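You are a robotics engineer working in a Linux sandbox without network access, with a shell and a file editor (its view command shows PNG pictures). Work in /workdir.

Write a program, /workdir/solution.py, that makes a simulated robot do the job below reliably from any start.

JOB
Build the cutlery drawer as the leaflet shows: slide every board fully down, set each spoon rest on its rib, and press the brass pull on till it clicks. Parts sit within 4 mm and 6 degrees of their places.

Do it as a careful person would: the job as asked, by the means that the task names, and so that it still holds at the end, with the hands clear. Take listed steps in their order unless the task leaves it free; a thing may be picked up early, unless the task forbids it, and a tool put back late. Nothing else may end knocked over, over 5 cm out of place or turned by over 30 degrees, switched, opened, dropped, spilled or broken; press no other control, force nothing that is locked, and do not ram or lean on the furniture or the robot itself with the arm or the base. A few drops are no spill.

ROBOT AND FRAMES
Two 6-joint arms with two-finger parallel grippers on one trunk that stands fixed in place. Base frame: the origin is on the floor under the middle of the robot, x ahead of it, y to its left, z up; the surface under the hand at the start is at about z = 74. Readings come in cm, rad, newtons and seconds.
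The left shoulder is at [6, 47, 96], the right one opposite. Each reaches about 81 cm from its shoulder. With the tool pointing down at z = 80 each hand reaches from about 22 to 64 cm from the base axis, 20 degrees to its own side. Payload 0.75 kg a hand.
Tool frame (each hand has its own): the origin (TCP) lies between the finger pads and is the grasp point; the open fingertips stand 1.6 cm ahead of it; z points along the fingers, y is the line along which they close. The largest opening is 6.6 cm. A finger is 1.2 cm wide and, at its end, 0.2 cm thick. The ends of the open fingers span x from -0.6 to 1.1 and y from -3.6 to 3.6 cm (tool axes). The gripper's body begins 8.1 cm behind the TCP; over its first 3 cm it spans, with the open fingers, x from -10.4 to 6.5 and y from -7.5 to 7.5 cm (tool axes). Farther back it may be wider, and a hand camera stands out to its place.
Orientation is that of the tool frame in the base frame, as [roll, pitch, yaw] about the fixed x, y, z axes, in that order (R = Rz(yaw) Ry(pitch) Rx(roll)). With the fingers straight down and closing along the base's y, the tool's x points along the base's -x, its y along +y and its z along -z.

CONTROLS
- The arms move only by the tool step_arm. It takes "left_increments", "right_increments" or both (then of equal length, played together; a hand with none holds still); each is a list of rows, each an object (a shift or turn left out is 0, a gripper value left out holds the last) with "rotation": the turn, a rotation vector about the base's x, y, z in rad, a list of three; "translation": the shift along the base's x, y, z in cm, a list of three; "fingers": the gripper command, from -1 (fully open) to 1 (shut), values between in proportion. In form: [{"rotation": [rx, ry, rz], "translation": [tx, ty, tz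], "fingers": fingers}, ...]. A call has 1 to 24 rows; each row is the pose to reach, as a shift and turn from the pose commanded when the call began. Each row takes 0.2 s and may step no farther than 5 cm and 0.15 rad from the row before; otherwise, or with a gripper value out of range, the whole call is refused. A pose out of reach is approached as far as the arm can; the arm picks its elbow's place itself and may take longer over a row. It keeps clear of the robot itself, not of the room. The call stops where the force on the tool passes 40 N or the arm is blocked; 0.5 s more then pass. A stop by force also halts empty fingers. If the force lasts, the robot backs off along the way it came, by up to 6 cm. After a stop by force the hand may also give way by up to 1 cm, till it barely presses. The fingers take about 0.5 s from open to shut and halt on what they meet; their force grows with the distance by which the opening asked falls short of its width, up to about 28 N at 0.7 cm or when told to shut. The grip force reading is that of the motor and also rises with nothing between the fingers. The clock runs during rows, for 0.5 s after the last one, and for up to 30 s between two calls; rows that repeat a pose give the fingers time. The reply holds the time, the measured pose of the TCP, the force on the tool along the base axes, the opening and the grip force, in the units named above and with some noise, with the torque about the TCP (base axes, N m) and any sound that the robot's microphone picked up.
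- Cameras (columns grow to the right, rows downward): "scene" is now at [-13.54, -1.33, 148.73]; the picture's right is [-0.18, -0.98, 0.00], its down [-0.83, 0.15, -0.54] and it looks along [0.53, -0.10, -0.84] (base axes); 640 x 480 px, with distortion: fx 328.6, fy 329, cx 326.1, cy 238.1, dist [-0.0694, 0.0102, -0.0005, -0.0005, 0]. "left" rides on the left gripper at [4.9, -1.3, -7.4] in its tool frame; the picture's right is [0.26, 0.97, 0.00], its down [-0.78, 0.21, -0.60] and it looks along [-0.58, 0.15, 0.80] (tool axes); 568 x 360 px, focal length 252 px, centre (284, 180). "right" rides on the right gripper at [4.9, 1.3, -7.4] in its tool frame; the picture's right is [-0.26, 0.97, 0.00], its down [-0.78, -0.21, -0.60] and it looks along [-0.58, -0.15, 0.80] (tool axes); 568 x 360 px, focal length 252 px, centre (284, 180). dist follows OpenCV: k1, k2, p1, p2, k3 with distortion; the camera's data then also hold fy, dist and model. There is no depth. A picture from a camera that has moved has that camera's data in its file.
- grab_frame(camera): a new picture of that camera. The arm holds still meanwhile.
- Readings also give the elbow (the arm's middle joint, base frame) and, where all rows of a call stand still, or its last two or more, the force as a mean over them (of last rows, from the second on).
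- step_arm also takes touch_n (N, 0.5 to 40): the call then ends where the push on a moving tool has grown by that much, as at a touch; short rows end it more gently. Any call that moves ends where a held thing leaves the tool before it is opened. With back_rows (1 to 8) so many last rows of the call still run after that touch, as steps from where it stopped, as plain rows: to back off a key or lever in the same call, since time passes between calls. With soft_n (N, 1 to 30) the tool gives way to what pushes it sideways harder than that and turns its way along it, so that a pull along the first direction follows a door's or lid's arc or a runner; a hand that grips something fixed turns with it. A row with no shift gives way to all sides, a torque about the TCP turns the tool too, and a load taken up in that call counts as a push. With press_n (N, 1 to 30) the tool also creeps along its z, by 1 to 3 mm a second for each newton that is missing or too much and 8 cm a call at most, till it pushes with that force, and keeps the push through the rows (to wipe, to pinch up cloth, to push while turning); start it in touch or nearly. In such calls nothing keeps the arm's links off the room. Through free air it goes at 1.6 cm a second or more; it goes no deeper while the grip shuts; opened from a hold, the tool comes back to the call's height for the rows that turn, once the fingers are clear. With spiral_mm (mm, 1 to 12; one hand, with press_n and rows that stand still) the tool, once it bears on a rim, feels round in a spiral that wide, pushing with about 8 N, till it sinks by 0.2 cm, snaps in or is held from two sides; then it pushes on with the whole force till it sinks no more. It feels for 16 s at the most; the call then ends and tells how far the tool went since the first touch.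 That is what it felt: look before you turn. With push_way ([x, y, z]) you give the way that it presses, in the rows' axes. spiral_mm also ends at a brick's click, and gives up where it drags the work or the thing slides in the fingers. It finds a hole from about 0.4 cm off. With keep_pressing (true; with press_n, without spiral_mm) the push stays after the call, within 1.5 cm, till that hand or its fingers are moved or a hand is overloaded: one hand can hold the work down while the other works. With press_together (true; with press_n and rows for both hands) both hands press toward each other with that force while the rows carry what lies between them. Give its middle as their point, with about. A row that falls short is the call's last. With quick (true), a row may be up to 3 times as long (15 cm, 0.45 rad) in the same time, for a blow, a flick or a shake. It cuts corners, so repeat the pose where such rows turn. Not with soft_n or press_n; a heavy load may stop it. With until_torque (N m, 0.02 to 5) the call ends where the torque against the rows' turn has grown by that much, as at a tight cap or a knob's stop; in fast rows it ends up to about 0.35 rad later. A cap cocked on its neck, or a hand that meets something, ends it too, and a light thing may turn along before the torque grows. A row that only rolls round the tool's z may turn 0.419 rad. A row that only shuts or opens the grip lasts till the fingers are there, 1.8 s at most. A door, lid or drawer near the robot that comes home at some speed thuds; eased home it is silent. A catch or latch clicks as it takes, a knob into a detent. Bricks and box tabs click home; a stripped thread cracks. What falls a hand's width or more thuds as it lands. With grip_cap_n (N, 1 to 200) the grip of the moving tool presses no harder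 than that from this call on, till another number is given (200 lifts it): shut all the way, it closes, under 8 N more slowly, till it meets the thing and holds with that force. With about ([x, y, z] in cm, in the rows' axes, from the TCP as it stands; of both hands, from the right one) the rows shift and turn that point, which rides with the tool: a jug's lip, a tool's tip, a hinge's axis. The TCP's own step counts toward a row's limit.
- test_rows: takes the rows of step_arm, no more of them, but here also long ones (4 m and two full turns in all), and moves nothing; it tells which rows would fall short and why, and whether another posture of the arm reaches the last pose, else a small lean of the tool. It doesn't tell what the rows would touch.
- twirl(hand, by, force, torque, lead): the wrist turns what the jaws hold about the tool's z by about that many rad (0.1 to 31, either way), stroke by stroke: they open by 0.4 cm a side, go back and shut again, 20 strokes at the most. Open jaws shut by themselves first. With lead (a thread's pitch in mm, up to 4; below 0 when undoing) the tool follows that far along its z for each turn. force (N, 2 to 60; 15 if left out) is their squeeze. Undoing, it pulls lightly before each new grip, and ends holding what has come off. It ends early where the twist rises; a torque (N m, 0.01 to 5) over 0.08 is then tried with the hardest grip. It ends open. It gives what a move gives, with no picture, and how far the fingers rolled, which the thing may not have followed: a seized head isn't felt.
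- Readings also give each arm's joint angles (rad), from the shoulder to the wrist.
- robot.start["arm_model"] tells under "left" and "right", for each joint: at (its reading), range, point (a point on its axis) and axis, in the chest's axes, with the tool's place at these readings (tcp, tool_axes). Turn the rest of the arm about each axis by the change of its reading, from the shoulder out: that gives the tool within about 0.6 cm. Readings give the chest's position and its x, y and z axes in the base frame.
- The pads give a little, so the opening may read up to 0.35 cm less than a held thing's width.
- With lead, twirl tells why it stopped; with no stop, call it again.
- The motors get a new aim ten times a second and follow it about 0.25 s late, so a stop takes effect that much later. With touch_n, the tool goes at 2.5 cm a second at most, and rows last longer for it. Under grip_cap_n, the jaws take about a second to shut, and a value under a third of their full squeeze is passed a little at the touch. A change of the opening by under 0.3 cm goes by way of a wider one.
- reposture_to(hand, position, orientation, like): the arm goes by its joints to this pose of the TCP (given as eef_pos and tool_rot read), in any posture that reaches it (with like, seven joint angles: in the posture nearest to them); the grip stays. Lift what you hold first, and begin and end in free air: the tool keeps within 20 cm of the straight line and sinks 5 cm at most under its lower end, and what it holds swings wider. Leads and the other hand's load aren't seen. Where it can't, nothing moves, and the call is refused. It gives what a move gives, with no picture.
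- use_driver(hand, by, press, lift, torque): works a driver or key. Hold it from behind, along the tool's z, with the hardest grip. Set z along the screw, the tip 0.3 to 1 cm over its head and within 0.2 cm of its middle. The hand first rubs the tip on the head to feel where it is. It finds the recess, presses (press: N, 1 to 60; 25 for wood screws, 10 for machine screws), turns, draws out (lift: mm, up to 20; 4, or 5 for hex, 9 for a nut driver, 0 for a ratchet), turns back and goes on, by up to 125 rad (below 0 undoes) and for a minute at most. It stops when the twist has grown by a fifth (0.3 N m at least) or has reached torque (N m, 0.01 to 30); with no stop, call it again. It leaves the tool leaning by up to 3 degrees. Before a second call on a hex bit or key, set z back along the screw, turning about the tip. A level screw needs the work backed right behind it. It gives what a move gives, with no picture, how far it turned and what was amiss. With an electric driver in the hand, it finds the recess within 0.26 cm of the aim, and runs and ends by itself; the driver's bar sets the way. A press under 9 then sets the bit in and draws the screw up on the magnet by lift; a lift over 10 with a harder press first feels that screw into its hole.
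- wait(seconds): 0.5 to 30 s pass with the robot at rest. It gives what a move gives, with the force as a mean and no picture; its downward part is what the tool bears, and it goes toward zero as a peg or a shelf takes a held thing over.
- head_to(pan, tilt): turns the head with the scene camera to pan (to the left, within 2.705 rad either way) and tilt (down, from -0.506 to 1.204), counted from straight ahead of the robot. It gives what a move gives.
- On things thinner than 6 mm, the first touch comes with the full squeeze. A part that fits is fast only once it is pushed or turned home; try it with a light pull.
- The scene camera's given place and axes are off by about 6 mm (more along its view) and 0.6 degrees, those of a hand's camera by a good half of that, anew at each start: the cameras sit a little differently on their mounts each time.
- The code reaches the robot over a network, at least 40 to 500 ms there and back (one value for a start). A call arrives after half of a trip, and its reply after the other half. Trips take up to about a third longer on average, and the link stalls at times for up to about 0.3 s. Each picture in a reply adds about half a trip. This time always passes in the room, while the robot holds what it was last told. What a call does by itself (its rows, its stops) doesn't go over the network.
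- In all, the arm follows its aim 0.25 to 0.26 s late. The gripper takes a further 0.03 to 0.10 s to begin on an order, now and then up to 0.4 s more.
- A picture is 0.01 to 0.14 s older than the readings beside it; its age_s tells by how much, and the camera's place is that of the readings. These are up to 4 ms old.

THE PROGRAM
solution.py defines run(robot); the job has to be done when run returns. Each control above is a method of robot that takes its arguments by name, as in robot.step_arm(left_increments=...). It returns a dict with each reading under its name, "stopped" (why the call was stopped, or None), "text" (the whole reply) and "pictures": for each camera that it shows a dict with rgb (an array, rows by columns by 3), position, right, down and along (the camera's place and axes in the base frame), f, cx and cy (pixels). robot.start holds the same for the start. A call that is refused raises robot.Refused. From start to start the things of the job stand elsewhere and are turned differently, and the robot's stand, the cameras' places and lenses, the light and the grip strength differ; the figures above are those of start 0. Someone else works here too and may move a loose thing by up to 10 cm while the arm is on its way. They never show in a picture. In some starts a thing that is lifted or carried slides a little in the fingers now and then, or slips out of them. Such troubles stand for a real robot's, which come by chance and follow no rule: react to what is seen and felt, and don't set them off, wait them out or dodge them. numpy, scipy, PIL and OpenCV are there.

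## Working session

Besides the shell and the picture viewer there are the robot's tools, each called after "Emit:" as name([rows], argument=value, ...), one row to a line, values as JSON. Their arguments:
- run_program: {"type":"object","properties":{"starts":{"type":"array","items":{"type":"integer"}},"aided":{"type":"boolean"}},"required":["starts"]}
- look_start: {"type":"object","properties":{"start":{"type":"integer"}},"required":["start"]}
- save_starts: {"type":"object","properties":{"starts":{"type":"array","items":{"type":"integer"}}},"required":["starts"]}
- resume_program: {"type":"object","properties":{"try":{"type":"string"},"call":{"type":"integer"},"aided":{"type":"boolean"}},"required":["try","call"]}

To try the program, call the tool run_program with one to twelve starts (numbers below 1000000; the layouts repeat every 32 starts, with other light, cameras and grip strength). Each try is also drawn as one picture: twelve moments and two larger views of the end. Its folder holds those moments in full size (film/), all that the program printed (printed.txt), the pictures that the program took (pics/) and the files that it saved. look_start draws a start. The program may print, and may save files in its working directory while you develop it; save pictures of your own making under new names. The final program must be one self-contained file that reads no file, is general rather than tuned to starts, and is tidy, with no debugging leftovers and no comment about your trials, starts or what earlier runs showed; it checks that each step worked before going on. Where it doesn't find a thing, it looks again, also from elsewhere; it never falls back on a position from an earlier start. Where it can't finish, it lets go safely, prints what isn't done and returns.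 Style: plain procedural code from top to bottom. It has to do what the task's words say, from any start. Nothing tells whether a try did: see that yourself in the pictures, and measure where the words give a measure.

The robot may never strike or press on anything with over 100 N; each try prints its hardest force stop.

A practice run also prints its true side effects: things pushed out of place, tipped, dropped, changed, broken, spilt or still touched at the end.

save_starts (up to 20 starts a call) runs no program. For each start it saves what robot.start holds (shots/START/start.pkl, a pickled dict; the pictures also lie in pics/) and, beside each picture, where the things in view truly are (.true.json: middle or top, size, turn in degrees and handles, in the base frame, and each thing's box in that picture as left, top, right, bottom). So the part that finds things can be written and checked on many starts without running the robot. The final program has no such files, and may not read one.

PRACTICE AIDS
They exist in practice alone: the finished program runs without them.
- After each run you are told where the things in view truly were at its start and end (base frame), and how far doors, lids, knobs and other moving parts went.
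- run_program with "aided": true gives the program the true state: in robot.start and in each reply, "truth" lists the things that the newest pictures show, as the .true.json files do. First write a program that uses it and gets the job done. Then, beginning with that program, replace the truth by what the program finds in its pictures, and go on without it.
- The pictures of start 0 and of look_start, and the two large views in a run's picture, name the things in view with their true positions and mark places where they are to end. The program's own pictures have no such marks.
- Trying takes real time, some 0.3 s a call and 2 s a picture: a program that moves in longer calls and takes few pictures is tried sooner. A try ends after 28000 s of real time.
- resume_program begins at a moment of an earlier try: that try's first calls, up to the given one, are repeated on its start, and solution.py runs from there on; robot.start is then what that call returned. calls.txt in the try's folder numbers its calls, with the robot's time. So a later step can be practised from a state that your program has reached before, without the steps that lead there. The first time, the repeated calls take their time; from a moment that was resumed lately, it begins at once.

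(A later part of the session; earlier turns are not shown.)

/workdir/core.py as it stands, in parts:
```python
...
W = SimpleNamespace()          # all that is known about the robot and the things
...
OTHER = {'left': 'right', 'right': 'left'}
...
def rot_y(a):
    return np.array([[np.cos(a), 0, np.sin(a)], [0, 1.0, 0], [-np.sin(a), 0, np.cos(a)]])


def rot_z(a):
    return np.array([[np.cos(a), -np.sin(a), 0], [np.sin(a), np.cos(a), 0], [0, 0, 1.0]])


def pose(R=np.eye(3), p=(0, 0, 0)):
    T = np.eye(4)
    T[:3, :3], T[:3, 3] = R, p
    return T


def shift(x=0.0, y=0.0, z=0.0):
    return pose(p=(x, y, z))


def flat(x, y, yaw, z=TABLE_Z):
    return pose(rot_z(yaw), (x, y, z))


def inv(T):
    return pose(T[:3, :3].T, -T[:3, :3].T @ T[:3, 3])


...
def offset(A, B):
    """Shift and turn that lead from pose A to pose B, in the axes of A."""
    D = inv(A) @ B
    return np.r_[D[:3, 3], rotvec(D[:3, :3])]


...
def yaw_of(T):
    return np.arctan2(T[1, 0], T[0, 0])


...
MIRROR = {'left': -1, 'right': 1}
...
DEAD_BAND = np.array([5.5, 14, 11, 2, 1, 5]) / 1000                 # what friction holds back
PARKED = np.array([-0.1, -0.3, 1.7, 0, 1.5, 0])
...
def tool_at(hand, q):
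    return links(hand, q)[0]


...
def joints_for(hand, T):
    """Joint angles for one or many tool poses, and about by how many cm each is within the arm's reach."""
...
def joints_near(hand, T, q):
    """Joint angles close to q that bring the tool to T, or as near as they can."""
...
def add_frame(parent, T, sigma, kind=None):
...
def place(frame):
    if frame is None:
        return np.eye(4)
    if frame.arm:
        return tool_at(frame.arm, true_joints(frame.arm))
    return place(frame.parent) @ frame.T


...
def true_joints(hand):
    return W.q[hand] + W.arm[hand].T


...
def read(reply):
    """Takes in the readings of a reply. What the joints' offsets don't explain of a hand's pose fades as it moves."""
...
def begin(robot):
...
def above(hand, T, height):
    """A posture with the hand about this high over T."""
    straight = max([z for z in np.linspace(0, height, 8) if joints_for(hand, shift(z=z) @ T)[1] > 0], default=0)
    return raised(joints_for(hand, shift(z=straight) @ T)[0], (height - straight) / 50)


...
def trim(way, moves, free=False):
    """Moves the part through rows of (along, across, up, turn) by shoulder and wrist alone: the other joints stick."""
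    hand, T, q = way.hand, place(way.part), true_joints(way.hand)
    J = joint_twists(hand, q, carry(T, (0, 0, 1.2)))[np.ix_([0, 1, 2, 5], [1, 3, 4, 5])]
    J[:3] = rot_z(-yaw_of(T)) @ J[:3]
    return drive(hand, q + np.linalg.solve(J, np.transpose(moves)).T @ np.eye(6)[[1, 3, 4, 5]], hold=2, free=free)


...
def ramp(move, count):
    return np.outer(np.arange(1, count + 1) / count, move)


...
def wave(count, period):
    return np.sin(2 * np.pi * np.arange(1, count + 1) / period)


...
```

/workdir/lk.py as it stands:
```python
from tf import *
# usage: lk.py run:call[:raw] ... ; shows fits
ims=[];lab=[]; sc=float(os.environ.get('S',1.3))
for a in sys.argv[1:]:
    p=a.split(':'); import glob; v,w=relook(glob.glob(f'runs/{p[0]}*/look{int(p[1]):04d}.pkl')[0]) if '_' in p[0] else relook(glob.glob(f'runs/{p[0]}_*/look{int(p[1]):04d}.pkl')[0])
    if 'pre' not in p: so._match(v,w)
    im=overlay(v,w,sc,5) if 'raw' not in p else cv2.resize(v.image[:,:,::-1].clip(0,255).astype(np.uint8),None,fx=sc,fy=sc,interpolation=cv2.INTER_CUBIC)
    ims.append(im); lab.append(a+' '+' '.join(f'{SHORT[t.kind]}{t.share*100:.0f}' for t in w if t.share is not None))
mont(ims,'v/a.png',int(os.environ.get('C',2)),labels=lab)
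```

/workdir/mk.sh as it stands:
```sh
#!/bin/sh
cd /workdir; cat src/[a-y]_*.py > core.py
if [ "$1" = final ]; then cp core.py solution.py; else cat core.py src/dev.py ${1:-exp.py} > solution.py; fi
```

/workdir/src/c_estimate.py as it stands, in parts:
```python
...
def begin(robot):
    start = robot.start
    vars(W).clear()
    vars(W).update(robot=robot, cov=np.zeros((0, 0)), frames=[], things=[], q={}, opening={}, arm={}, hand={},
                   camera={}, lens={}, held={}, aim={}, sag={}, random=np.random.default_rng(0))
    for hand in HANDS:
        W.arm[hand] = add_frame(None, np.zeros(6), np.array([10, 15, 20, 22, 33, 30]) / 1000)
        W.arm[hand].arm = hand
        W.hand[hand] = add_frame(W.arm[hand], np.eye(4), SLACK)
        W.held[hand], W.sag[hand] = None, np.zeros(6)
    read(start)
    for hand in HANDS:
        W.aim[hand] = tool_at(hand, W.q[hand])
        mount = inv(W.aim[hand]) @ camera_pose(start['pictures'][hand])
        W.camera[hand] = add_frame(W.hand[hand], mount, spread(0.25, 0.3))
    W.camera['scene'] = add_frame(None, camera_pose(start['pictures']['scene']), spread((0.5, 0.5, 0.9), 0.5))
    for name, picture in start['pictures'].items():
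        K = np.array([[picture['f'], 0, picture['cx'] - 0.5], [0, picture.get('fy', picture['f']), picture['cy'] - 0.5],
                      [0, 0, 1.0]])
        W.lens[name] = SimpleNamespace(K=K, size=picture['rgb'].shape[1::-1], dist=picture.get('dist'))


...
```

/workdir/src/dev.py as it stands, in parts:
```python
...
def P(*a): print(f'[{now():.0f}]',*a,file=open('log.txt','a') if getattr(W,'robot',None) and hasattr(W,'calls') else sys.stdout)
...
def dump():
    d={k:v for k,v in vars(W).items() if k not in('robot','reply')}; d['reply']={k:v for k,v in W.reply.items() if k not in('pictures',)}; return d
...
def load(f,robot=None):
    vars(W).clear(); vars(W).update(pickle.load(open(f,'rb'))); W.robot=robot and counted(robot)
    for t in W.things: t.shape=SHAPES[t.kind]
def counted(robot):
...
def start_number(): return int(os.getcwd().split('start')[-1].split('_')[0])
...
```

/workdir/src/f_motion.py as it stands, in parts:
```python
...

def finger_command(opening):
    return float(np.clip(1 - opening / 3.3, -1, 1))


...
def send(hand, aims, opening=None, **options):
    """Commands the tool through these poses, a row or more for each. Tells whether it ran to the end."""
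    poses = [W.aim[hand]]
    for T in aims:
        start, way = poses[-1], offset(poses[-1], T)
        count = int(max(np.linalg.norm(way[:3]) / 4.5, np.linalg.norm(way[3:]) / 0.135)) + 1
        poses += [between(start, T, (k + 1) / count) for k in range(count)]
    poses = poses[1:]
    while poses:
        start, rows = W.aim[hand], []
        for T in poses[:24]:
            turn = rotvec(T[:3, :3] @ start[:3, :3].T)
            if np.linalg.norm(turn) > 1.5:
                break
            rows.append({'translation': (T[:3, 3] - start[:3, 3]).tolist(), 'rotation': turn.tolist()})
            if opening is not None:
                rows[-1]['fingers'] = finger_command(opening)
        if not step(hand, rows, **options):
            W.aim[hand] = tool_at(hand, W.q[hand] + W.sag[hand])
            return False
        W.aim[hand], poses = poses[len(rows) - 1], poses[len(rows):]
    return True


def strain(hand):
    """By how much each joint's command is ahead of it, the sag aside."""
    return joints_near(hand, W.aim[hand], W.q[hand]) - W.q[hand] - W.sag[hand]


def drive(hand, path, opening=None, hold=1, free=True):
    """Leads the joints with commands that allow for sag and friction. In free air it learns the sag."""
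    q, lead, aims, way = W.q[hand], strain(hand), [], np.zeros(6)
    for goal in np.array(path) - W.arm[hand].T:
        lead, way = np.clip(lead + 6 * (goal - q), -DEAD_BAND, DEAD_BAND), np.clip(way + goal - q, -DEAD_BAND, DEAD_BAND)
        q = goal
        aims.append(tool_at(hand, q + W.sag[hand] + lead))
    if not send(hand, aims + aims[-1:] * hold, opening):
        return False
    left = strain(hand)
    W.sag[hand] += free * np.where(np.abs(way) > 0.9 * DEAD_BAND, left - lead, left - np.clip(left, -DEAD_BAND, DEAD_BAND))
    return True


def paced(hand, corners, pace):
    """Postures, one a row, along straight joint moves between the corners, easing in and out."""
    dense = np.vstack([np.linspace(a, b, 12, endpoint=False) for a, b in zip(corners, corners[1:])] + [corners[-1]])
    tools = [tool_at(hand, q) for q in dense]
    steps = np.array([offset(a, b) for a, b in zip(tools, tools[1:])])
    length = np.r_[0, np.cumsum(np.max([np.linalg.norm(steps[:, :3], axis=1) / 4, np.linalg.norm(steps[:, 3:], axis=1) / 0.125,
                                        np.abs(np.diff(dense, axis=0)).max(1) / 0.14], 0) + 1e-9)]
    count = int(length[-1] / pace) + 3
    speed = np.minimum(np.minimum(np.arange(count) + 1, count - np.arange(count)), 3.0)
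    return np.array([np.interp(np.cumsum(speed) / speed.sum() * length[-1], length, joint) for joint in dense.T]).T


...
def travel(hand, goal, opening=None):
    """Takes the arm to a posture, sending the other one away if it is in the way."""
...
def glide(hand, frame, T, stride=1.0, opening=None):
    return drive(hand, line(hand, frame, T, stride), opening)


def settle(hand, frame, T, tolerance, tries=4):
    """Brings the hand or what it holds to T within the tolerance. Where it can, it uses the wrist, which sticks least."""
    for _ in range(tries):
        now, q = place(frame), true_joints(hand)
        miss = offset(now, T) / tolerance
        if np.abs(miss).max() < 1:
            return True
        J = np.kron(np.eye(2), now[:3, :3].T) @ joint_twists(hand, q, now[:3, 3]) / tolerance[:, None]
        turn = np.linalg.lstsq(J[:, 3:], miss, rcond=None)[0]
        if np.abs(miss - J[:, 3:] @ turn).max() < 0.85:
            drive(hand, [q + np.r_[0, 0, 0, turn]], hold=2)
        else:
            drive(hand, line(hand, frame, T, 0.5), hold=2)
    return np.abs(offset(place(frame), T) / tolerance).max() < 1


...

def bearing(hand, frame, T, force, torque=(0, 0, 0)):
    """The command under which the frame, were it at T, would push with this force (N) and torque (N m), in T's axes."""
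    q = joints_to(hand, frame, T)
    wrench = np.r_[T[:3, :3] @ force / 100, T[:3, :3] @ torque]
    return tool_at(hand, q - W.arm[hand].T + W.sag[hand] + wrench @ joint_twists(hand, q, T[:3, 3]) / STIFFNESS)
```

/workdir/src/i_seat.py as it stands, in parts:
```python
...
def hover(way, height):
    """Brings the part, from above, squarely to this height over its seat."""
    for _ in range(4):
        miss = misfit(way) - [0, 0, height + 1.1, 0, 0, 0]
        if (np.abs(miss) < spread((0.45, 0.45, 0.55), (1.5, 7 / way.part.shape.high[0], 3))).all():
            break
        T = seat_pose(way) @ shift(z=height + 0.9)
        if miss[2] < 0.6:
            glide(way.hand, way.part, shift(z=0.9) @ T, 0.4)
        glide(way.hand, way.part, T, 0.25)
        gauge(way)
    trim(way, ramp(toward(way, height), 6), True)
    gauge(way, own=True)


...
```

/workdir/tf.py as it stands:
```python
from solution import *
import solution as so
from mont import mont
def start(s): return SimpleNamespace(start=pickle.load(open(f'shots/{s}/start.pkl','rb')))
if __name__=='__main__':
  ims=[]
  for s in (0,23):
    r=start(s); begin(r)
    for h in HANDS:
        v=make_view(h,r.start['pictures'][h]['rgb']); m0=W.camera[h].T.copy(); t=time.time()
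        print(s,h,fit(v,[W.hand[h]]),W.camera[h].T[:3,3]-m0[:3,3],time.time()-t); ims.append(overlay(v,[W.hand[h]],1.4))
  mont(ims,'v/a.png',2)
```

```bash
cd /workdir && grep "look#" runs/022_start8/log.txt | awk -F'[][]' '$2>=55 && $2<=104' | cut -c1-90; echo; grep "look#" runs/022_start20/log.txt | awk -F'[][]' '$2>=228 && $2<=283' | cut -c1-90; echo; grep "look#" runs/022_start0/log.txt | awk -F'[][]' '($2>=226 && $2<=237)||($2>=294&&$2<=300)||($2>=313&&$2<=318)' | cut -c1-90
```

```text
[58]   look#43 left E90 E25 L98 L91 L86 s1.4
[64]   look#46 left E15 S75 s1.6
[75]   look#50 right E47 S93 s3.4
[92]   look#52 right E39 S89 s1.9
[96]   look#55 right E38 S85 s1.5
[100]   look#58 right E29 S83 s0.9
[104]   look#60 right E21 S83 s1.3
[104]   look#61 left E14 S77 s0.5

[240]   look#150 right L60 S93 E61 E84 s4.2
[243]   look#152 right L62 S94 E64 E88 s1.3
[243]   look#153 left L67 S86 E59 s4.5
[255]   look#156 right L66 S91 E66 E85 s2.6
[262]   look#159 right L67 S93 E67 E75 s1.6
[269]   look#162 right L68 S94 E67 E86 s1.1
[276]   look#165 right L63 S94 E66 E84 s1.0
[280]   look#167 right L63 S93 E68 E76 s1.4
[283]   look#169 right L17 S94 E68 E84 s1.8
[283]   look#170 left L41 S88 E61 s1.2

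[226]   look#134 right E64 S89 E93 s5.2
[226]   look#135 left E61 S95 s1.3
[228]   look#137 right E65 S92 E93 s1.3
[228]   look#138 left E58 S92 s0.9
[232]   look#140 right E64 S92 E94 s0.9
[237]   look#144 left S87 E83 s3.4
[237]   look#145 right S94 E97 E92 s1.9
[294]   look#174 right L83 S87 E76 E96 s1.0
[297]   look#176 right L58 S89 E76 E101 s2.0
[297]   look#177 left L40 S96 s1.4
[300]   look#179 right L63 S88 E75 E99 s2.5
[300]   look#180 left L44 S96 s0.6
[313]   look#194 right L88 S88 E79 E101 s0.8
[318]   look#198 left S81 E70 L69 s4.3
[318]   look#199 right S84 E72 E102 L66 s1.6
```

```bash
cd /workdir && rm -f v/a.png; S=1.15 C=2 python lk.py 022_start8:43 022_start8:50 022_start20:150 022_start20:162 022_start0:144 022_start0:198
```

```text
(no output)
```

View /workdir/v/a.png

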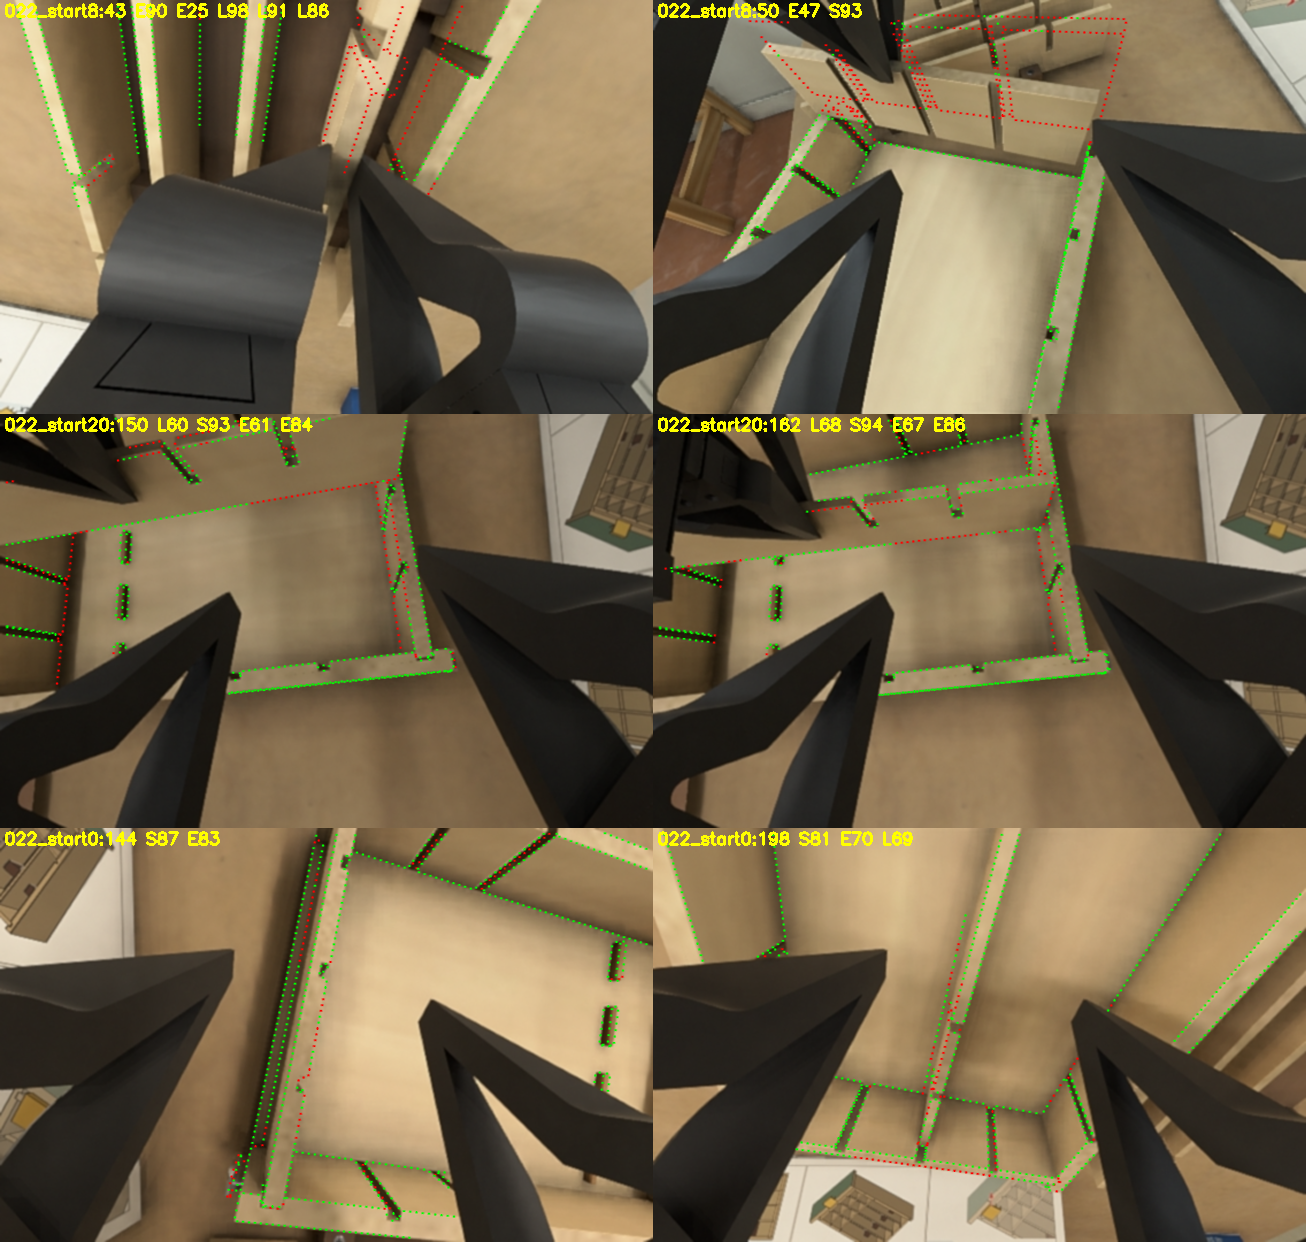

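```bash
cd /workdir && python - <<'EOF'
def sub(f,a,b):
    s=open(f).read(); assert a in s,(f,a); open(f,'w').write(s.replace(a,b))
sub('src/f_motion.py','''    if not send(hand, aims + aims[-1:] * hold, opening):''','''    if not send(hand, aims + [aims[-1] @ pose(rot_z(-np.copysign(KICK[0], way[5] * MIRROR[hand])))] + aims[-1:] * hold, opening):''')
sub('src/f_motion.py','def finger_command','KICK = [0.03]\n\n\ndef finger_command')
EOF
cat > exp.py <<'EOF'
def run(robot):
    begin(robot); W.calls=0; W.robot=counted(robot); s=start_number(); hand='left' if s%2==0 else 'right'; m=MIRROR[hand]
    travel(OTHER[hand],PARKED)
    part=add_frame(W.hand[hand],inv(pose(np.diag([-1,1,-1.]),(0,0,3.5))),np.zeros(6),'long divider'); way=SimpleNamespace(hand=hand,part=part); R=W.random; out=[]
    for spot in range(6):
        T=flat(R.uniform(30,48),-m*R.uniform(2,14),R.uniform(-.5,.5),88)@pose(rot_y(R.uniform(-.2,.2)))
        if joints_for(hand,T@inv(part.T))[1]<1: T=shift(-5,-m*5)@T
        drive(hand,paced(hand,[true_joints(hand),above(hand,T@inv(part.T),3)],1))
        for k in (0,.022,.03,.05):
            KICK[0]=k
            glide(hand,part,shift(z=3.5)@T,.6); glide(hand,part,shift(z=2)@T,.25); out.append((k,'glide',offset(shift(z=2)@T,place(part))))
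            for kind,dz,n in (('down',-.5,6),('side',0,3),('side',0,3),('wig',-1,24)):
                d=np.r_[R.normal(size=2)*.15,dz,R.normal()*.005]; A=place(part)@shift(z=1.2); M=ramp(d,n)
                if kind=='wig': M[:,3]+=.018*wave(24,12)
                q0=W.q[hand].copy(); trim(way,M,kind=='down')
                e=offset(A,place(part)@shift(z=1.2)); e[:3]=rot_z(-yaw_of(A))@A[:3,:3]@e[:3]
                out.append((k,kind,e-np.r_[d[:3],0,0,d[3]],W.q[hand]-q0))
    pickle.dump(out,open('out.pkl','wb'))
EOF
./mk.sh
```

```text
(no output)
```

Emit:
run_program(starts=[2,5], aided=true)

```text
start 2: the program ran to its end; ended at 497 s after 175 calls; force stops 0; side effects: none; picture: runs/023_start2/film.png
truly, at the start (base frame, cm): drawer shell middle [41.5, -4.3, 77.5], turned -92.0 degrees; grooved end board middle [39.5, 36.5, 77.6], turned -90.0 degrees; grooved end board middle [39.5, 32.5, 77.6], turned -90.0 degrees; long divider middle [39.5, 28.5, 77.0], turned 0.0 degrees; long divider middle [39.5, 24.7, 77.0], turned 0.0 degrees; long divider middle [39.5, 20.9, 77.0], turned 0.0 degrees; cross divider middle [42.5, -30.0, 77.0], turned -90.0 degrees; cross divider middle [42.5, -33.8, 77.0], turned -90.0 degrees; spoon rest middle [32.4, -45.0, 75.3], turned 157.0 degrees; spoon rest middle [31.1, -38.4, 75.3], turned 7.0 degrees; spoon rest middle [23.4, -45.0, 75.3], turned 178.0 degrees; spoon rest middle [62.0, -15.0, 75.3], turned -149.0 degrees; drawer front middle [61.8, -36.6, 78.2], turned 173.0 degrees; edge pull middle [52.3, -47.3, 74.8], turned -165.0 degrees; drawer leaflet middle [77.0, -14.3, 87.3], turned -87.0 degrees
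truly, at the end (base frame, cm): drawer shell middle [41.5, -4.3, 77.5], turned -92.0 degrees; grooved end board middle [39.5, 36.5, 77.6], turned -90.0 degrees; grooved end board middle [39.5, 32.5, 77.6], turned -90.0 degrees; long divider middle [39.5, 28.5, 77.0], turned 0.0 degrees; long divider middle [39.5, 24.7, 77.0], turned 0.0 degrees; long divider middle [39.5, 20.9, 77.0], turned 0.0 degrees; cross divider middle [42.5, -30.0, 77.0], turned -90.0 degrees; cross divider middle [42.5, -33.8, 77.0], turned -90.0 degrees; spoon rest middle [32.4, -45.0, 75.3], turned 157.0 degrees; spoon rest middle [31.1, -38.4, 75.3], turned 7.0 degrees; spoon rest middle [23.4, -45.0, 75.3], turned 178.0 degrees; spoon rest middle [62.0, -15.0, 75.3], turned -149.0 degrees; drawer front middle [61.8, -36.6, 78.2], turned 173.0 degrees; edge pull middle [52.3, -47.3, 74.8], turned -165.0 degrees

start 5: the program ran to its end; ended at 445 s after 175 calls; force stops 0; side effects: none; picture: runs/023_start5/film.png
truly, at the start (base frame, cm): drawer shell middle [47.0, -2.7, 77.5], turned -88.0 degrees; grooved end board middle [39.5, 36.5, 77.6], turned -90.0 degrees; grooved end board middle [39.5, 32.5, 77.6], turned -90.0 degrees; long divider middle [39.5, 28.5, 77.0], turned 0.0 degrees; long divider middle [39.5, 24.7, 77.0], turned 0.0 degrees; long divider middle [39.5, 20.9, 77.0], turned 0.0 degrees; cross divider middle [42.5, -30.0, 77.0], turned -90.0 degrees; cross divider middle [42.5, -33.8, 77.0], turned -90.0 degrees; spoon rest middle [28.8, -42.2, 75.3], turned 178.0 degrees; spoon rest middle [40.8, -45.5, 75.3], turned -9.0 degrees; spoon rest middle [47.0, -59.2, 75.3], turned -96.0 degrees; spoon rest middle [47.0, -43.7,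 75.3], turned 28.0 degrees; drawer front middle [56.5, -43.0, 78.2], turned -179.0 degrees; edge pull middle [24.6, -16.2, 74.8], turned 169.0 degrees; drawer leaflet middle [73.8, -9.3, 87.3], turned -94.0 degrees
truly, at the end (base frame, cm): drawer shell middle [47.0, -2.7, 77.5], turned -88.0 degrees; grooved end board middle [39.5, 36.5, 77.6], turned -90.0 degrees; grooved end board middle [39.5, 32.5, 77.6], turned -90.0 degrees; long divider middle [39.5, 28.5, 77.0], turned 0.0 degrees; long divider middle [39.5, 24.7, 77.0], turned 0.0 degrees; long divider middle [39.5, 20.9, 77.0], turned 0.0 degrees; cross divider middle [42.5, -30.0, 77.0], turned -90.0 degrees; cross divider middle [42.5, -33.8, 77.0], turned -90.0 degrees; spoon rest middle [28.8, -42.2, 75.3], turned 178.0 degrees; spoon rest middle [40.8, -45.5, 75.3], turned -9.0 degrees; spoon rest middle [47.0, -59.2, 75.3], turned -96.0 degrees; spoon rest middle [47.0, -43.7, 75.3], turned 28.0 degrees; drawer front middle [56.5, -43.0, 78.2], turned -179.0 degrees; edge pull middle [24.6, -16.2, 74.8], turned 169.0 degrees; drawer leaflet middle [73.8, -9.3, 87.3], turned -94.0 degrees
```

```bash
cd /workdir && cat > an.py <<'EOF'
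import pickle,glob,numpy as np,sys
np.set_printoptions(precision=2,suppress=True,linewidth=170)
O=[o for f in glob.glob(f'runs/{sys.argv[1]}_*/out.pkl') for o in pickle.load(open(f,'rb'))]
for kind in dict.fromkeys(o[1] for o in O):
    for k in dict.fromkeys(o[0] for o in O):
        L=[o for o in O if o[0]==k and o[1]==kind]
        if not L: continue
        E=np.array([o[2] for o in L])*[10,10,10,57,57,57]
        print(kind,k,len(L),'rms',np.sqrt((E**2).mean(0)),'meanz %.1f'%E[:,2].mean(),'q1,q3 rms',np.sqrt((np.array([o[3] for o in L])[:,[0,2]]**2).mean(0))*1e3 if len(L[0])>3 else '')
EOF
python an.py 023
```

```text
glide 0 12 rms [1.33 2.03 3.04 0.39 0.31 0.17] meanz -2.4 q1,q3 rms 
glide 0.022 12 rms [3.09 3.37 5.86 0.77 0.55 0.42] meanz -5.6 q1,q3 rms 
glide 0.03 12 rms [2.61 3.49 5.69 0.62 0.57 0.32] meanz -5.4 q1,q3 rms 
glide 0.05 12 rms [2.86 3.96 4.75 0.77 0.53 0.22] meanz -4.0 q1,q3 rms 
down 0 12 rms [1.31 1.4  2.98 0.73 0.52 0.14] meanz -1.7 q1,q3 rms [0.98 8.9 ]
down 0.022 12 rms [1.6  1.48 3.6  0.86 0.75 0.29] meanz -3.1 q1,q3 rms [0.68 8.77]
down 0.03 12 rms [0.86 1.38 2.19 0.78 0.54 0.29] meanz -1.3 q1,q3 rms [1.46 5.97]
down 0.05 12 rms [1.23 1.33 3.97 0.78 0.81 0.22] meanz -3.0 q1,q3 rms [2.17 7.13]
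side 0 24 rms [0.99 0.91 1.08 0.58 0.53 0.16] meanz -0.7 q1,q3 rms [0.41 3.27]
side 0.022 24 rms [0.92 0.84 1.03 0.52 0.54 0.28] meanz -0.7 q1,q3 rms [0.71 2.4 ]
side 0.03 24 rms [0.67 0.7  0.97 0.34 0.69 0.31] meanz -0.6 q1,q3 rms [0.57 1.88]
side 0.05 24 rms [0.63 0.85 0.96 0.51 0.44 0.32] meanz -0.6 q1,q3 rms [0.49 3.78]
wig 0 12 rms [1.07 1.15 2.51 0.92 0.99 0.2 ] meanz -1.6 q1,q3 rms [0.62 5.41]
wig 0.022 12 rms [1.3  1.55 2.74 1.07 0.97 0.27] meanz -2.2 q1,q3 rms [0.94 3.38]
wig 0.03 12 rms [1.22 1.16 1.55 0.87 1.08 0.3 ] meanz -1.0 q1,q3 rms [0.82 4.15]
wig 0.05 12 rms [0.75 1.18 2.87 1.01 0.57 0.28] meanz -2.0 q1,q3 rms [0.82 7.56]
```

```bash
cd /workdir && python - <<'EOF'
def sub(f,a,b):
    s=open(f).read(); assert a in s,(f,a); open(f,'w').write(s.replace(a,b))
s=open('src/f_motion.py').read()
i,j=s.index('def strain'),s.index('def paced')
s=s[:i]+'''def learn_friction(hand, behind, direction, distance):
    """Takes in by how much the joints that have just moved are behind their commands."""
    drift = np.stack([np.full(6, 0.015), DEAD_BAND / 4], 1) ** 2 * (distance + 0.005)
    cov, H = W.friction_cov[hand] + drift[:, None] * np.eye(2), np.stack([np.abs(direction), direction], 1)
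    reach = (cov @ H[:, :, None])[..., 0]
    gain = reach / ((reach * H).sum(1) + 0.0015 ** 2)[:, None]
    W.friction[hand] += gain * np.clip(behind - (W.friction[hand] * H).sum(1), -0.03, 0.03)[:, None]
    W.friction[hand][:, 1] = W.friction[hand][:, 1].clip(DEAD_BAND / 3, DEAD_BAND * 2)
    W.friction_cov[hand] = cov - gain[:, :, None] * reach[:, None]


def drive(hand, path, opening=None, free=True):
    """Leads the joints along the path, with commands that allow for their sag and friction; in free air it learns these.

    Small steps of the command are followed only roughly, so it ends with a twitch of the last joint. After that
    the big joints are relieved, or they would creep on."""
    (sag, band), start, path = W.friction[hand].T, W.q[hand], np.array(path) - W.arm[hand].T
    path = np.vstack([path, path[-1], path[-1] + [0, 0, 0, 0, 0, KICK[0]], path[-1]])
    lead, commands = np.zeros(6), []
    for before, goal in zip(np.vstack([start, path]), path):
        lead = np.clip(lead + 6 * (goal - before), -band, band)
        commands.append(goal + sag + lead)
    commands += [commands[-1]]*KICK[2]
    if not send(hand, [tool_at(hand, q) for q in commands + [commands[-1] - KICK[1]*lead * [1, 1, 1, 0, 0, 0]]], opening):
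        return False
    gone = W.q[hand] - start
    direction = np.where(np.abs(lead) > 0.95 * band, np.sign(lead), np.sign(gone) * (np.abs(gone) > 0.003))
    learn_friction(hand, commands[-1] - W.q[hand], direction * free, np.linalg.norm(gone))
    return True


'''+s[j:]
s=s.replace('W.q[hand] + W.sag[hand])','W.q[hand] + W.friction[hand][:, 0])').replace(', hold=2)',')').replace('KICK = [0.03]','KICK = [0.03, 1, 0]')
s=s[:s.index('\n\ndef bearing')]+'\n\n'
open('src/f_motion.py','w').write(s)
sub('src/c_estimate.py','sag={}, random','friction={}, friction_cov={},\n                   random')
sub('src/c_estimate.py','''        W.held[hand], W.sag[hand] = None, np.zeros(6)
''','''        W.held[hand], W.friction[hand] = None, np.stack([np.zeros(6), DEAD_BAND], 1)
        W.friction_cov[hand] = np.array([np.diag([0.01, 0.35 * band]) ** 2 for band in DEAD_BAND])
''')
sub('src/i_seat.py','hold=2, ','')
sub('exp.py','for k in (0,.022,.03,.05):\n            KICK[0]=k','for k in [((.03,1,0),(.03,1,2),(.03,0,0))[i] for i in R.permutation(3)]:\n            KICK[:]=k')
sub('exp.py',"    pickle.dump","        P(W.friction[hand].T*1000)\n    pickle.dump")
sub('exp.py',"range(6)","range(4)")
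EOF
./mk.sh
```

```text
(no output)
```

Emit:
run_program(starts=[2,5,6], aided=true)

```text
start 2: the program ran to its end; ended at 278 s after 89 calls; force stops 0; side effects: none; picture: runs/024_start2/film.png
truly, at the start (base frame, cm): drawer shell middle [41.5, -4.3, 77.5], turned -92.0 degrees; grooved end board middle [39.5, 36.5, 77.6], turned -90.0 degrees; grooved end board middle [39.5, 32.5, 77.6], turned -90.0 degrees; long divider middle [39.5, 28.5, 77.0], turned 0.0 degrees; long divider middle [39.5, 24.7, 77.0], turned 0.0 degrees; long divider middle [39.5, 20.9, 77.0], turned 0.0 degrees; cross divider middle [42.5, -30.0, 77.0], turned -90.0 degrees; cross divider middle [42.5, -33.8, 77.0], turned -90.0 degrees; spoon rest middle [32.4, -45.0, 75.3], turned 157.0 degrees; spoon rest middle [31.1, -38.4, 75.3], turned 7.0 degrees; spoon rest middle [23.4, -45.0, 75.3], turned 178.0 degrees; spoon rest middle [62.0, -15.0, 75.3], turned -149.0 degrees; drawer front middle [61.8, -36.6, 78.2], turned 173.0 degrees; edge pull middle [52.3, -47.3, 74.8], turned -165.0 degrees; drawer leaflet middle [77.0, -14.3, 87.3], turned -87.0 degrees
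truly, at the end (base frame, cm): drawer shell middle [41.5, -4.3, 77.5], turned -92.0 degrees; grooved end board middle [39.5, 36.5, 77.6], turned -90.0 degrees; grooved end board middle [39.5, 32.5, 77.6], turned -90.0 degrees; long divider middle [39.5, 28.5, 77.0], turned 0.0 degrees; long divider middle [39.5, 24.7, 77.0], turned 0.0 degrees; long divider middle [39.5, 20.9, 77.0], turned 0.0 degrees; cross divider middle [42.5, -30.0, 77.0], turned -90.0 degrees; cross divider middle [42.5, -33.8, 77.0], turned -90.0 degrees; spoon rest middle [32.4, -45.0, 75.3], turned 157.0 degrees; spoon rest middle [31.1, -38.4, 75.3], turned 7.0 degrees; spoon rest middle [23.4, -45.0, 75.3], turned 178.0 degrees; spoon rest middle [62.0, -15.0, 75.3], turned -149.0 degrees; drawer front middle [61.8, -36.6, 78.2], turned 173.0 degrees; edge pull middle [52.3, -47.3, 74.8], turned -165.0 degrees

start 5: the program ran to its end; ended at 252 s after 89 calls; force stops 0; side effects: none; picture: runs/024_start5/film.png
truly, at the start (base frame, cm): drawer shell middle [47.0, -2.7, 77.5], turned -88.0 degrees; grooved end board middle [39.5, 36.5, 77.6], turned -90.0 degrees; grooved end board middle [39.5, 32.5, 77.6], turned -90.0 degrees; long divider middle [39.5, 28.5, 77.0], turned 0.0 degrees; long divider middle [39.5, 24.7, 77.0], turned 0.0 degrees; long divider middle [39.5, 20.9, 77.0], turned 0.0 degrees; cross divider middle [42.5, -30.0, 77.0], turned -90.0 degrees; cross divider middle [42.5, -33.8, 77.0], turned -90.0 degrees; spoon rest middle [28.8, -42.2, 75.3], turned 178.0 degrees; spoon rest middle [40.8, -45.5, 75.3], turned -9.0 degrees; spoon rest middle [47.0, -59.2, 75.3], turned -96.0 degrees; spoon rest middle [47.0, -43.7, 75.3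], turned 28.0 degrees; drawer front middle [56.5, -43.0, 78.2], turned -179.0 degrees; edge pull middle [24.6, -16.2, 74.8], turned 169.0 degrees; drawer leaflet middle [73.8, -9.3, 87.3], turned -94.0 degrees
truly, at the end (base frame, cm): drawer shell middle [47.0, -2.7, 77.5], turned -88.0 degrees; grooved end board middle [39.5, 36.5, 77.6], turned -90.0 degrees; grooved end board middle [39.5, 32.5, 77.6], turned -90.0 degrees; long divider middle [39.5, 28.5, 77.0], turned 0.0 degrees; long divider middle [39.5, 24.7, 77.0], turned 0.0 degrees; long divider middle [39.5, 20.9, 77.0], turned 0.0 degrees; cross divider middle [42.5, -30.0, 77.0], turned -90.0 degrees; cross divider middle [42.5, -33.8, 77.0], turned -90.0 degrees; spoon rest middle [28.8, -42.2, 75.3], turned 178.0 degrees; spoon rest middle [40.8, -45.5, 75.3], turned -9.0 degrees; spoon rest middle [47.0, -59.2, 75.3], turned -96.0 degrees; spoon rest middle [47.0, -43.7, 75.3], turned 28.0 degrees; drawer front middle [56.5, -43.0, 78.2], turned -179.0 degrees; edge pull middle [24.6, -16.2, 74.8], turned 169.0 degrees; drawer leaflet middle [73.8, -9.3, 87.3], turned -94.0 degrees

start 6: the program ran to its end; ended at 265 s after 89 calls; force stops 0; side effects: none; picture: runs/024_start6/film.png
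truly, at the start (base frame, cm): drawer shell middle [40.8, 2.2, 77.5], turned -172.0 degrees; grooved end board middle [39.5, 36.5, 77.6], turned -90.0 degrees; grooved end board middle [39.5, 32.5, 77.6], turned -90.0 degrees; long divider middle [39.5, 28.5, 77.0], turned 0.0 degrees; long divider middle [39.5, 24.7, 77.0], turned 0.0 degrees; long divider middle [39.5, 20.9, 77.0], turned 0.0 degrees; cross divider middle [42.5, -30.0, 77.0], turned -90.0 degrees; cross divider middle [42.5, -33.8, 77.0], turned -90.0 degrees; spoon rest middle [52.1, -44.0, 75.3], turned -125.0 degrees; spoon rest middle [30.8, -17.5, 75.3], turned -114.0 degrees; spoon rest middle [43.3, -51.7, 75.3], turned -172.0 degrees; spoon rest middle [62.6, -42.0, 75.3], turned -134.0 degrees; drawer front middle [42.5, -38.5, 78.8], turned -90.0 degrees; edge pull middle [47.5, -21.6, 74.8], turned 104.0 degrees
truly, at the end (base frame, cm): drawer shell middle [40.8, 2.2, 77.5], turned -172.0 degrees; grooved end board middle [39.5, 36.5, 77.6], turned -90.0 degrees; grooved end board middle [39.5, 32.5, 77.6], turned -90.0 degrees; long divider middle [39.5, 28.5, 77.0], turned 0.0 degrees; long divider middle [39.5, 24.7, 77.0], turned 0.0 degrees; long divider middle [39.5, 20.9, 77.0], turned 0.0 degrees; cross divider middle [42.5, -30.0, 77.0], turned -90.0 degrees; cross divider middle [42.5, -33.8, 77.0], turned -90.0 degrees; spoon rest middle [52.1, -44.0, 75.3], turned -125.0 degrees; spoon rest middle [30.8, -17.5, 75.3], turned -114.0 degrees; spoon rest middle [43.3, -51.7, 75.3], turned -172.0 degrees; spoon rest middle [62.6, -42.0, 75.3], turned -134.0 degrees; drawer front middle [42.5, -38.5, 78.8], turned -90.0 degrees; edge pull middle [47.5, -21.6, 74.8],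 turned 104.0 degrees
```

```bash
cd /workdir && python an.py 024; cat runs/024_*/log.txt
```

```text
glide (0.03, 0, 0) 12 rms [1.51 1.07 2.52 0.27 0.3  0.24] meanz -1.2 q1,q3 rms 
glide (0.03, 1, 2) 12 rms [1.24 0.73 2.15 0.18 0.27 0.16] meanz -1.0 q1,q3 rms 
glide (0.03, 1, 0) 12 rms [1.19 1.12 1.62 0.17 0.21 0.22] meanz -0.2 q1,q3 rms 
down (0.03, 0, 0) 12 rms [0.56 0.69 1.54 0.79 0.61 0.3 ] meanz -0.3 q1,q3 rms [0.39 5.45]
down (0.03, 1, 2) 12 rms [1.05 0.99 2.06 0.84 0.54 0.25] meanz 0.5 q1,q3 rms [0.44 4.32]
down (0.03, 1, 0) 12 rms [0.53 0.81 2.39 0.47 0.73 0.28] meanz 0.6 q1,q3 rms [0.38 6.94]
side (0.03, 0, 0) 24 rms [0.78 0.62 1.31 0.62 0.34 0.16] meanz 0.2 q1,q3 rms [0.41 4.19]
side (0.03, 1, 2) 24 rms [0.76 0.8  1.4  0.39 0.36 0.23] meanz 0.2 q1,q3 rms [0.49 5.92]
side (0.03, 1, 0) 24 rms [0.57 0.76 0.88 0.42 0.44 0.21] meanz -0.1 q1,q3 rms [0.48 3.32]
wig (0.03, 0, 0) 12 rms [0.85 0.86 1.72 0.71 0.49 0.22] meanz -1.0 q1,q3 rms [0.57 6.8 ]
wig (0.03, 1, 2) 12 rms [0.56 0.77 2.08 0.8  0.66 0.15] meanz -1.1 q1,q3 rms [0.44 7.84]
wig (0.03, 1, 0) 12 rms [0.43 0.81 1.68 1.03 0.72 0.2 ] meanz -0.5 q1,q3 rms [0.43 4.73]
[72] [[ -4.01   2.76 -10.6    8.     0.1    0.18]
 [  4.48  13.73   3.67   0.72   0.74   5.03]]
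[141] [[  6.06  -3.25  -5.67 -12.33  -5.06  11.44]
 [  4.94  13.97   3.67   0.67   0.62   4.95]]
[210] [[  1.11   0.25 -13.38  -4.26   4.15   6.07]
 [  4.77  10.05   3.67   0.67   0.71   4.99]]
[278] [[-2.1   4.43 -7.01  0.35 -0.08 -1.18]
 [ 3.59 11.63  4.36  0.68  0.84  5.04]]
[67] [[  2.07  -1.05 -23.52  -0.78  11.96   3.02]
 [  3.83   9.5    7.99   1.85   1.08   4.88]]
[128] [[ -1.85  -6.02 -17.98   9.71   6.17  -2.94]
 [  3.07  13.08   3.67   0.68   0.47   4.92]]
[190] [[ -0.41   4.81 -33.84   6.4   14.18  -2.66]
 [  2.96  10.94   3.67   0.67   0.33   4.92]]
[252] [[  0.18  -1.04 -19.52   4.47   8.33  -0.41]
 [  2.94   9.89   7.08   0.68   0.84   4.9 ]]
[69] [[-4.58 -2.78 -2.52  9.49  0.34  0.47]
 [ 5.47 12.39  4.    0.94  0.82  5.  ]]
[134] [[  4.9   -6.05  -4.3  -14.1   -6.26   8.28]
 [  6.07  12.27   3.67   0.67   0.76   4.95]]
[200] [[  0.97  -3.59 -17.85  -1.72  13.03   2.48]
 [  5.17  13.65   3.67   0.74   0.42   4.99]]
[265] [[ 0.02 -1.09 -3.56  1.78  0.56 -1.1 ]
 [ 5.35 12.13  3.93  0.67  0.46  5.01]]
```

```bash
cd /workdir && python - <<'EOF'
def sub(f,a,b):
    s=open(f).read(); assert a in s,(f,a); open(f,'w').write(s.replace(a,b))
sub('src/f_motion.py','def learn_friction','''def repose(hand, q):
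    """Has the robot itself take the arm to a posture in free air, after which its command is known exactly."""
    T = tool_at(hand, q)
    angles = [np.arctan2(T[2, 1], T[2, 2]), -np.arcsin(T[2, 0]), yaw_of(T)]
    read(W.robot.reposture_to(hand=hand, position=T[:3, 3].tolist(), orientation=np.array(angles).tolist(),
                              like=np.insert(q, 2, 0).tolist()))
    W.aim[hand] = T


def learn_friction''')
sub('exp.py',"    travel(OTHER[hand],PARKED)","    travel(OTHER[hand],PARKED); repose(hand,W.q[hand]+[0,-.05,0,0,0,0]); P(W.reply['text'].split('\\n')[-3:],(joints_near(hand,W.aim[hand],W.q[hand])-W.q[hand])*1000)")
sub('exp.py',"for k in [((.03,1,0),(.03,1,2),(.03,0,0))[i] for i in R.permutation(3)]","for k in [(.03,1,0)]*2")
EOF
./mk.sh
```

```text
(no output)
```

Emit:
run_program(starts=[5,6], aided=true)

```text
start 5: the program ran to its end; ended at 165 s after 62 calls; force stops 0; side effects: none; picture: runs/025_start5/film.png
truly, at the start (base frame, cm): drawer shell middle [47.0, -2.7, 77.5], turned -88.0 degrees; grooved end board middle [39.5, 36.5, 77.6], turned -90.0 degrees; grooved end board middle [39.5, 32.5, 77.6], turned -90.0 degrees; long divider middle [39.5, 28.5, 77.0], turned 0.0 degrees; long divider middle [39.5, 24.7, 77.0], turned 0.0 degrees; long divider middle [39.5, 20.9, 77.0], turned 0.0 degrees; cross divider middle [42.5, -30.0, 77.0], turned -90.0 degrees; cross divider middle [42.5, -33.8, 77.0], turned -90.0 degrees; spoon rest middle [28.8, -42.2, 75.3], turned 178.0 degrees; spoon rest middle [40.8, -45.5, 75.3], turned -9.0 degrees; spoon rest middle [47.0, -59.2, 75.3], turned -96.0 degrees; spoon rest middle [47.0, -43.7, 75.3], turned 28.0 degrees; drawer front middle [56.5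, -43.0, 78.2], turned -179.0 degrees; edge pull middle [24.6, -16.2, 74.8], turned 169.0 degrees; drawer leaflet middle [73.8, -9.3, 87.3], turned -94.0 degrees
truly, at the end (base frame, cm): drawer shell middle [47.0, -2.7, 77.5], turned -88.0 degrees; grooved end board middle [39.5, 36.5, 77.6], turned -90.0 degrees; grooved end board middle [39.5, 32.5, 77.6], turned -90.0 degrees; long divider middle [39.5, 28.5, 77.0], turned 0.0 degrees; long divider middle [39.5, 24.7, 77.0], turned 0.0 degrees; long divider middle [39.5, 20.9, 77.0], turned 0.0 degrees; cross divider middle [42.5, -30.0, 77.0], turned -90.0 degrees; cross divider middle [42.5, -33.8, 77.0], turned -90.0 degrees; spoon rest middle [28.8, -42.2, 75.3], turned 178.0 degrees; spoon rest middle [40.8, -45.5, 75.3], turned -9.0 degrees; spoon rest middle [47.0, -59.2, 75.3], turned -96.0 degrees; spoon rest middle [47.0, -43.7, 75.3], turned 28.0 degrees; drawer front middle [56.5, -43.0, 78.2], turned -179.0 degrees; edge pull middle [24.6, -16.2, 74.8], turned 169.0 degrees; drawer leaflet middle [73.8, -9.3, 87.3], turned -94.0 degrees

start 6: the program ran to its end; ended at 175 s after 62 calls; force stops 0; side effects: none; picture: runs/025_start6/film.png
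truly, at the start (base frame, cm): drawer shell middle [40.8, 2.2, 77.5], turned -172.0 degrees; grooved end board middle [39.5, 36.5, 77.6], turned -90.0 degrees; grooved end board middle [39.5, 32.5, 77.6], turned -90.0 degrees; long divider middle [39.5, 28.5, 77.0], turned 0.0 degrees; long divider middle [39.5, 24.7, 77.0], turned 0.0 degrees; long divider middle [39.5, 20.9, 77.0], turned 0.0 degrees; cross divider middle [42.5, -30.0, 77.0], turned -90.0 degrees; cross divider middle [42.5, -33.8, 77.0], turned -90.0 degrees; spoon rest middle [52.1, -44.0, 75.3], turned -125.0 degrees; spoon rest middle [30.8, -17.5, 75.3], turned -114.0 degrees; spoon rest middle [43.3, -51.7, 75.3], turned -172.0 degrees; spoon rest middle [62.6, -42.0, 75.3], turned -134.0 degrees; drawer front middle [42.5, -38.5, 78.8], turned -90.0 degrees; edge pull middle [47.5, -21.6, 74.8], turned 104.0 degrees
truly, at the end (base frame, cm): drawer shell middle [40.8, 2.2, 77.5], turned -172.0 degrees; grooved end board middle [39.5, 36.5, 77.6], turned -90.0 degrees; grooved end board middle [39.5, 32.5, 77.6], turned -90.0 degrees; long divider middle [39.5, 28.5, 77.0], turned 0.0 degrees; long divider middle [39.5, 24.7, 77.0], turned 0.0 degrees; long divider middle [39.5, 20.9, 77.0], turned 0.0 degrees; cross divider middle [42.5, -30.0, 77.0], turned -90.0 degrees; cross divider middle [42.5, -33.8, 77.0], turned -90.0 degrees; spoon rest middle [52.1, -44.0, 75.3], turned -125.0 degrees; spoon rest middle [30.8, -17.5, 75.3], turned -114.0 degrees; spoon rest middle [43.3, -51.7, 75.3], turned -172.0 degrees; spoon rest middle [62.6, -42.0, 75.3], turned -134.0 degrees; drawer front middle [42.5, -38.5, 78.8], turned -90.0 degrees; edge pull middle [47.5, -21.6, 74.8],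 turned 104.0 degrees
```

```bash
cd /workdir && python an.py 025; cat runs/025_*/log.txt
```

```text
glide (0.03, 1, 0) 16 rms [1.43 1.26 2.05 0.19 0.3  0.18] meanz -0.9 q1,q3 rms 
down (0.03, 1, 0) 16 rms [0.6  0.81 2.54 0.38 0.67 0.21] meanz 1.4 q1,q3 rms [0.32 4.89]
side (0.03, 1, 0) 32 rms [0.76 0.8  1.36 0.4  0.64 0.18] meanz -0.0 q1,q3 rms [0.33 5.25]
wig (0.03, 1, 0) 16 rms [0.72 0.54 1.77 0.79 0.7  0.23] meanz -0.2 q1,q3 rms [0.52 7.95]
[6] ['chest position: [0.0, -0.01, 96.0]', 'chest axes: [[1.0, 0.0, 0.0], [0.0, 1.0, 0.0], [0.0, 0.0, 1.0]]', 'head pan, tilt: [0.016, 0.808]'] [ -1.58 -21.62  -1.78   2.59  -1.95  -1.52]
[46] [[  0.33 -18.18 -11.05  -0.16   2.42  -0.5 ]
 [  5.51   9.1   12.37   1.12   1.07   5.  ]]
[86] [[  1.21 -24.08 -12.71   0.1    0.55  -0.65]
 [  3.53  11.82  13.83   1.07   1.37   5.  ]]
[124] [[  2.26 -28.08   5.03   1.71  -7.53  -1.35]
 [  3.15  10.17   3.67   0.83   1.12   5.  ]]
[165] [[ -0.98 -20.23  -6.92  -3.73  -2.45   6.06]
 [  3.49  10.71   4.81   0.68   1.     4.95]]
[4] ['chest position: [0.01, 0.0, 96.01]', 'chest axes: [[1.0, 0.0, 0.0], [0.0, 1.0, 0.0], [0.0, 0.0, 1.0]]', 'head pan, tilt: [-0.028, 1.033]'] [ -0.21 -35.76  -0.44  -0.09  -5.2   -0.26]
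[47] [[  0.3  -21.17 -10.23  -3.81  -2.74  -0.11]
 [  5.49  11.27   6.25   0.83   1.04   4.98]]
[89] [[  1.25 -18.49 -12.3    0.63   2.56   0.77]
 [  5.36   9.43   6.2    0.7    0.81   4.98]]
[132] [[ -0.51 -27.01  -3.98  -1.85  -4.16   2.7 ]
 [  5.52  12.25   3.67   1.01   0.84   4.96]]
[174] [[  1.74 -18.27  -9.5   -1.21  -4.31   2.78]
 [  5.54  10.31   5.72   0.92   0.73   4.96]]
```

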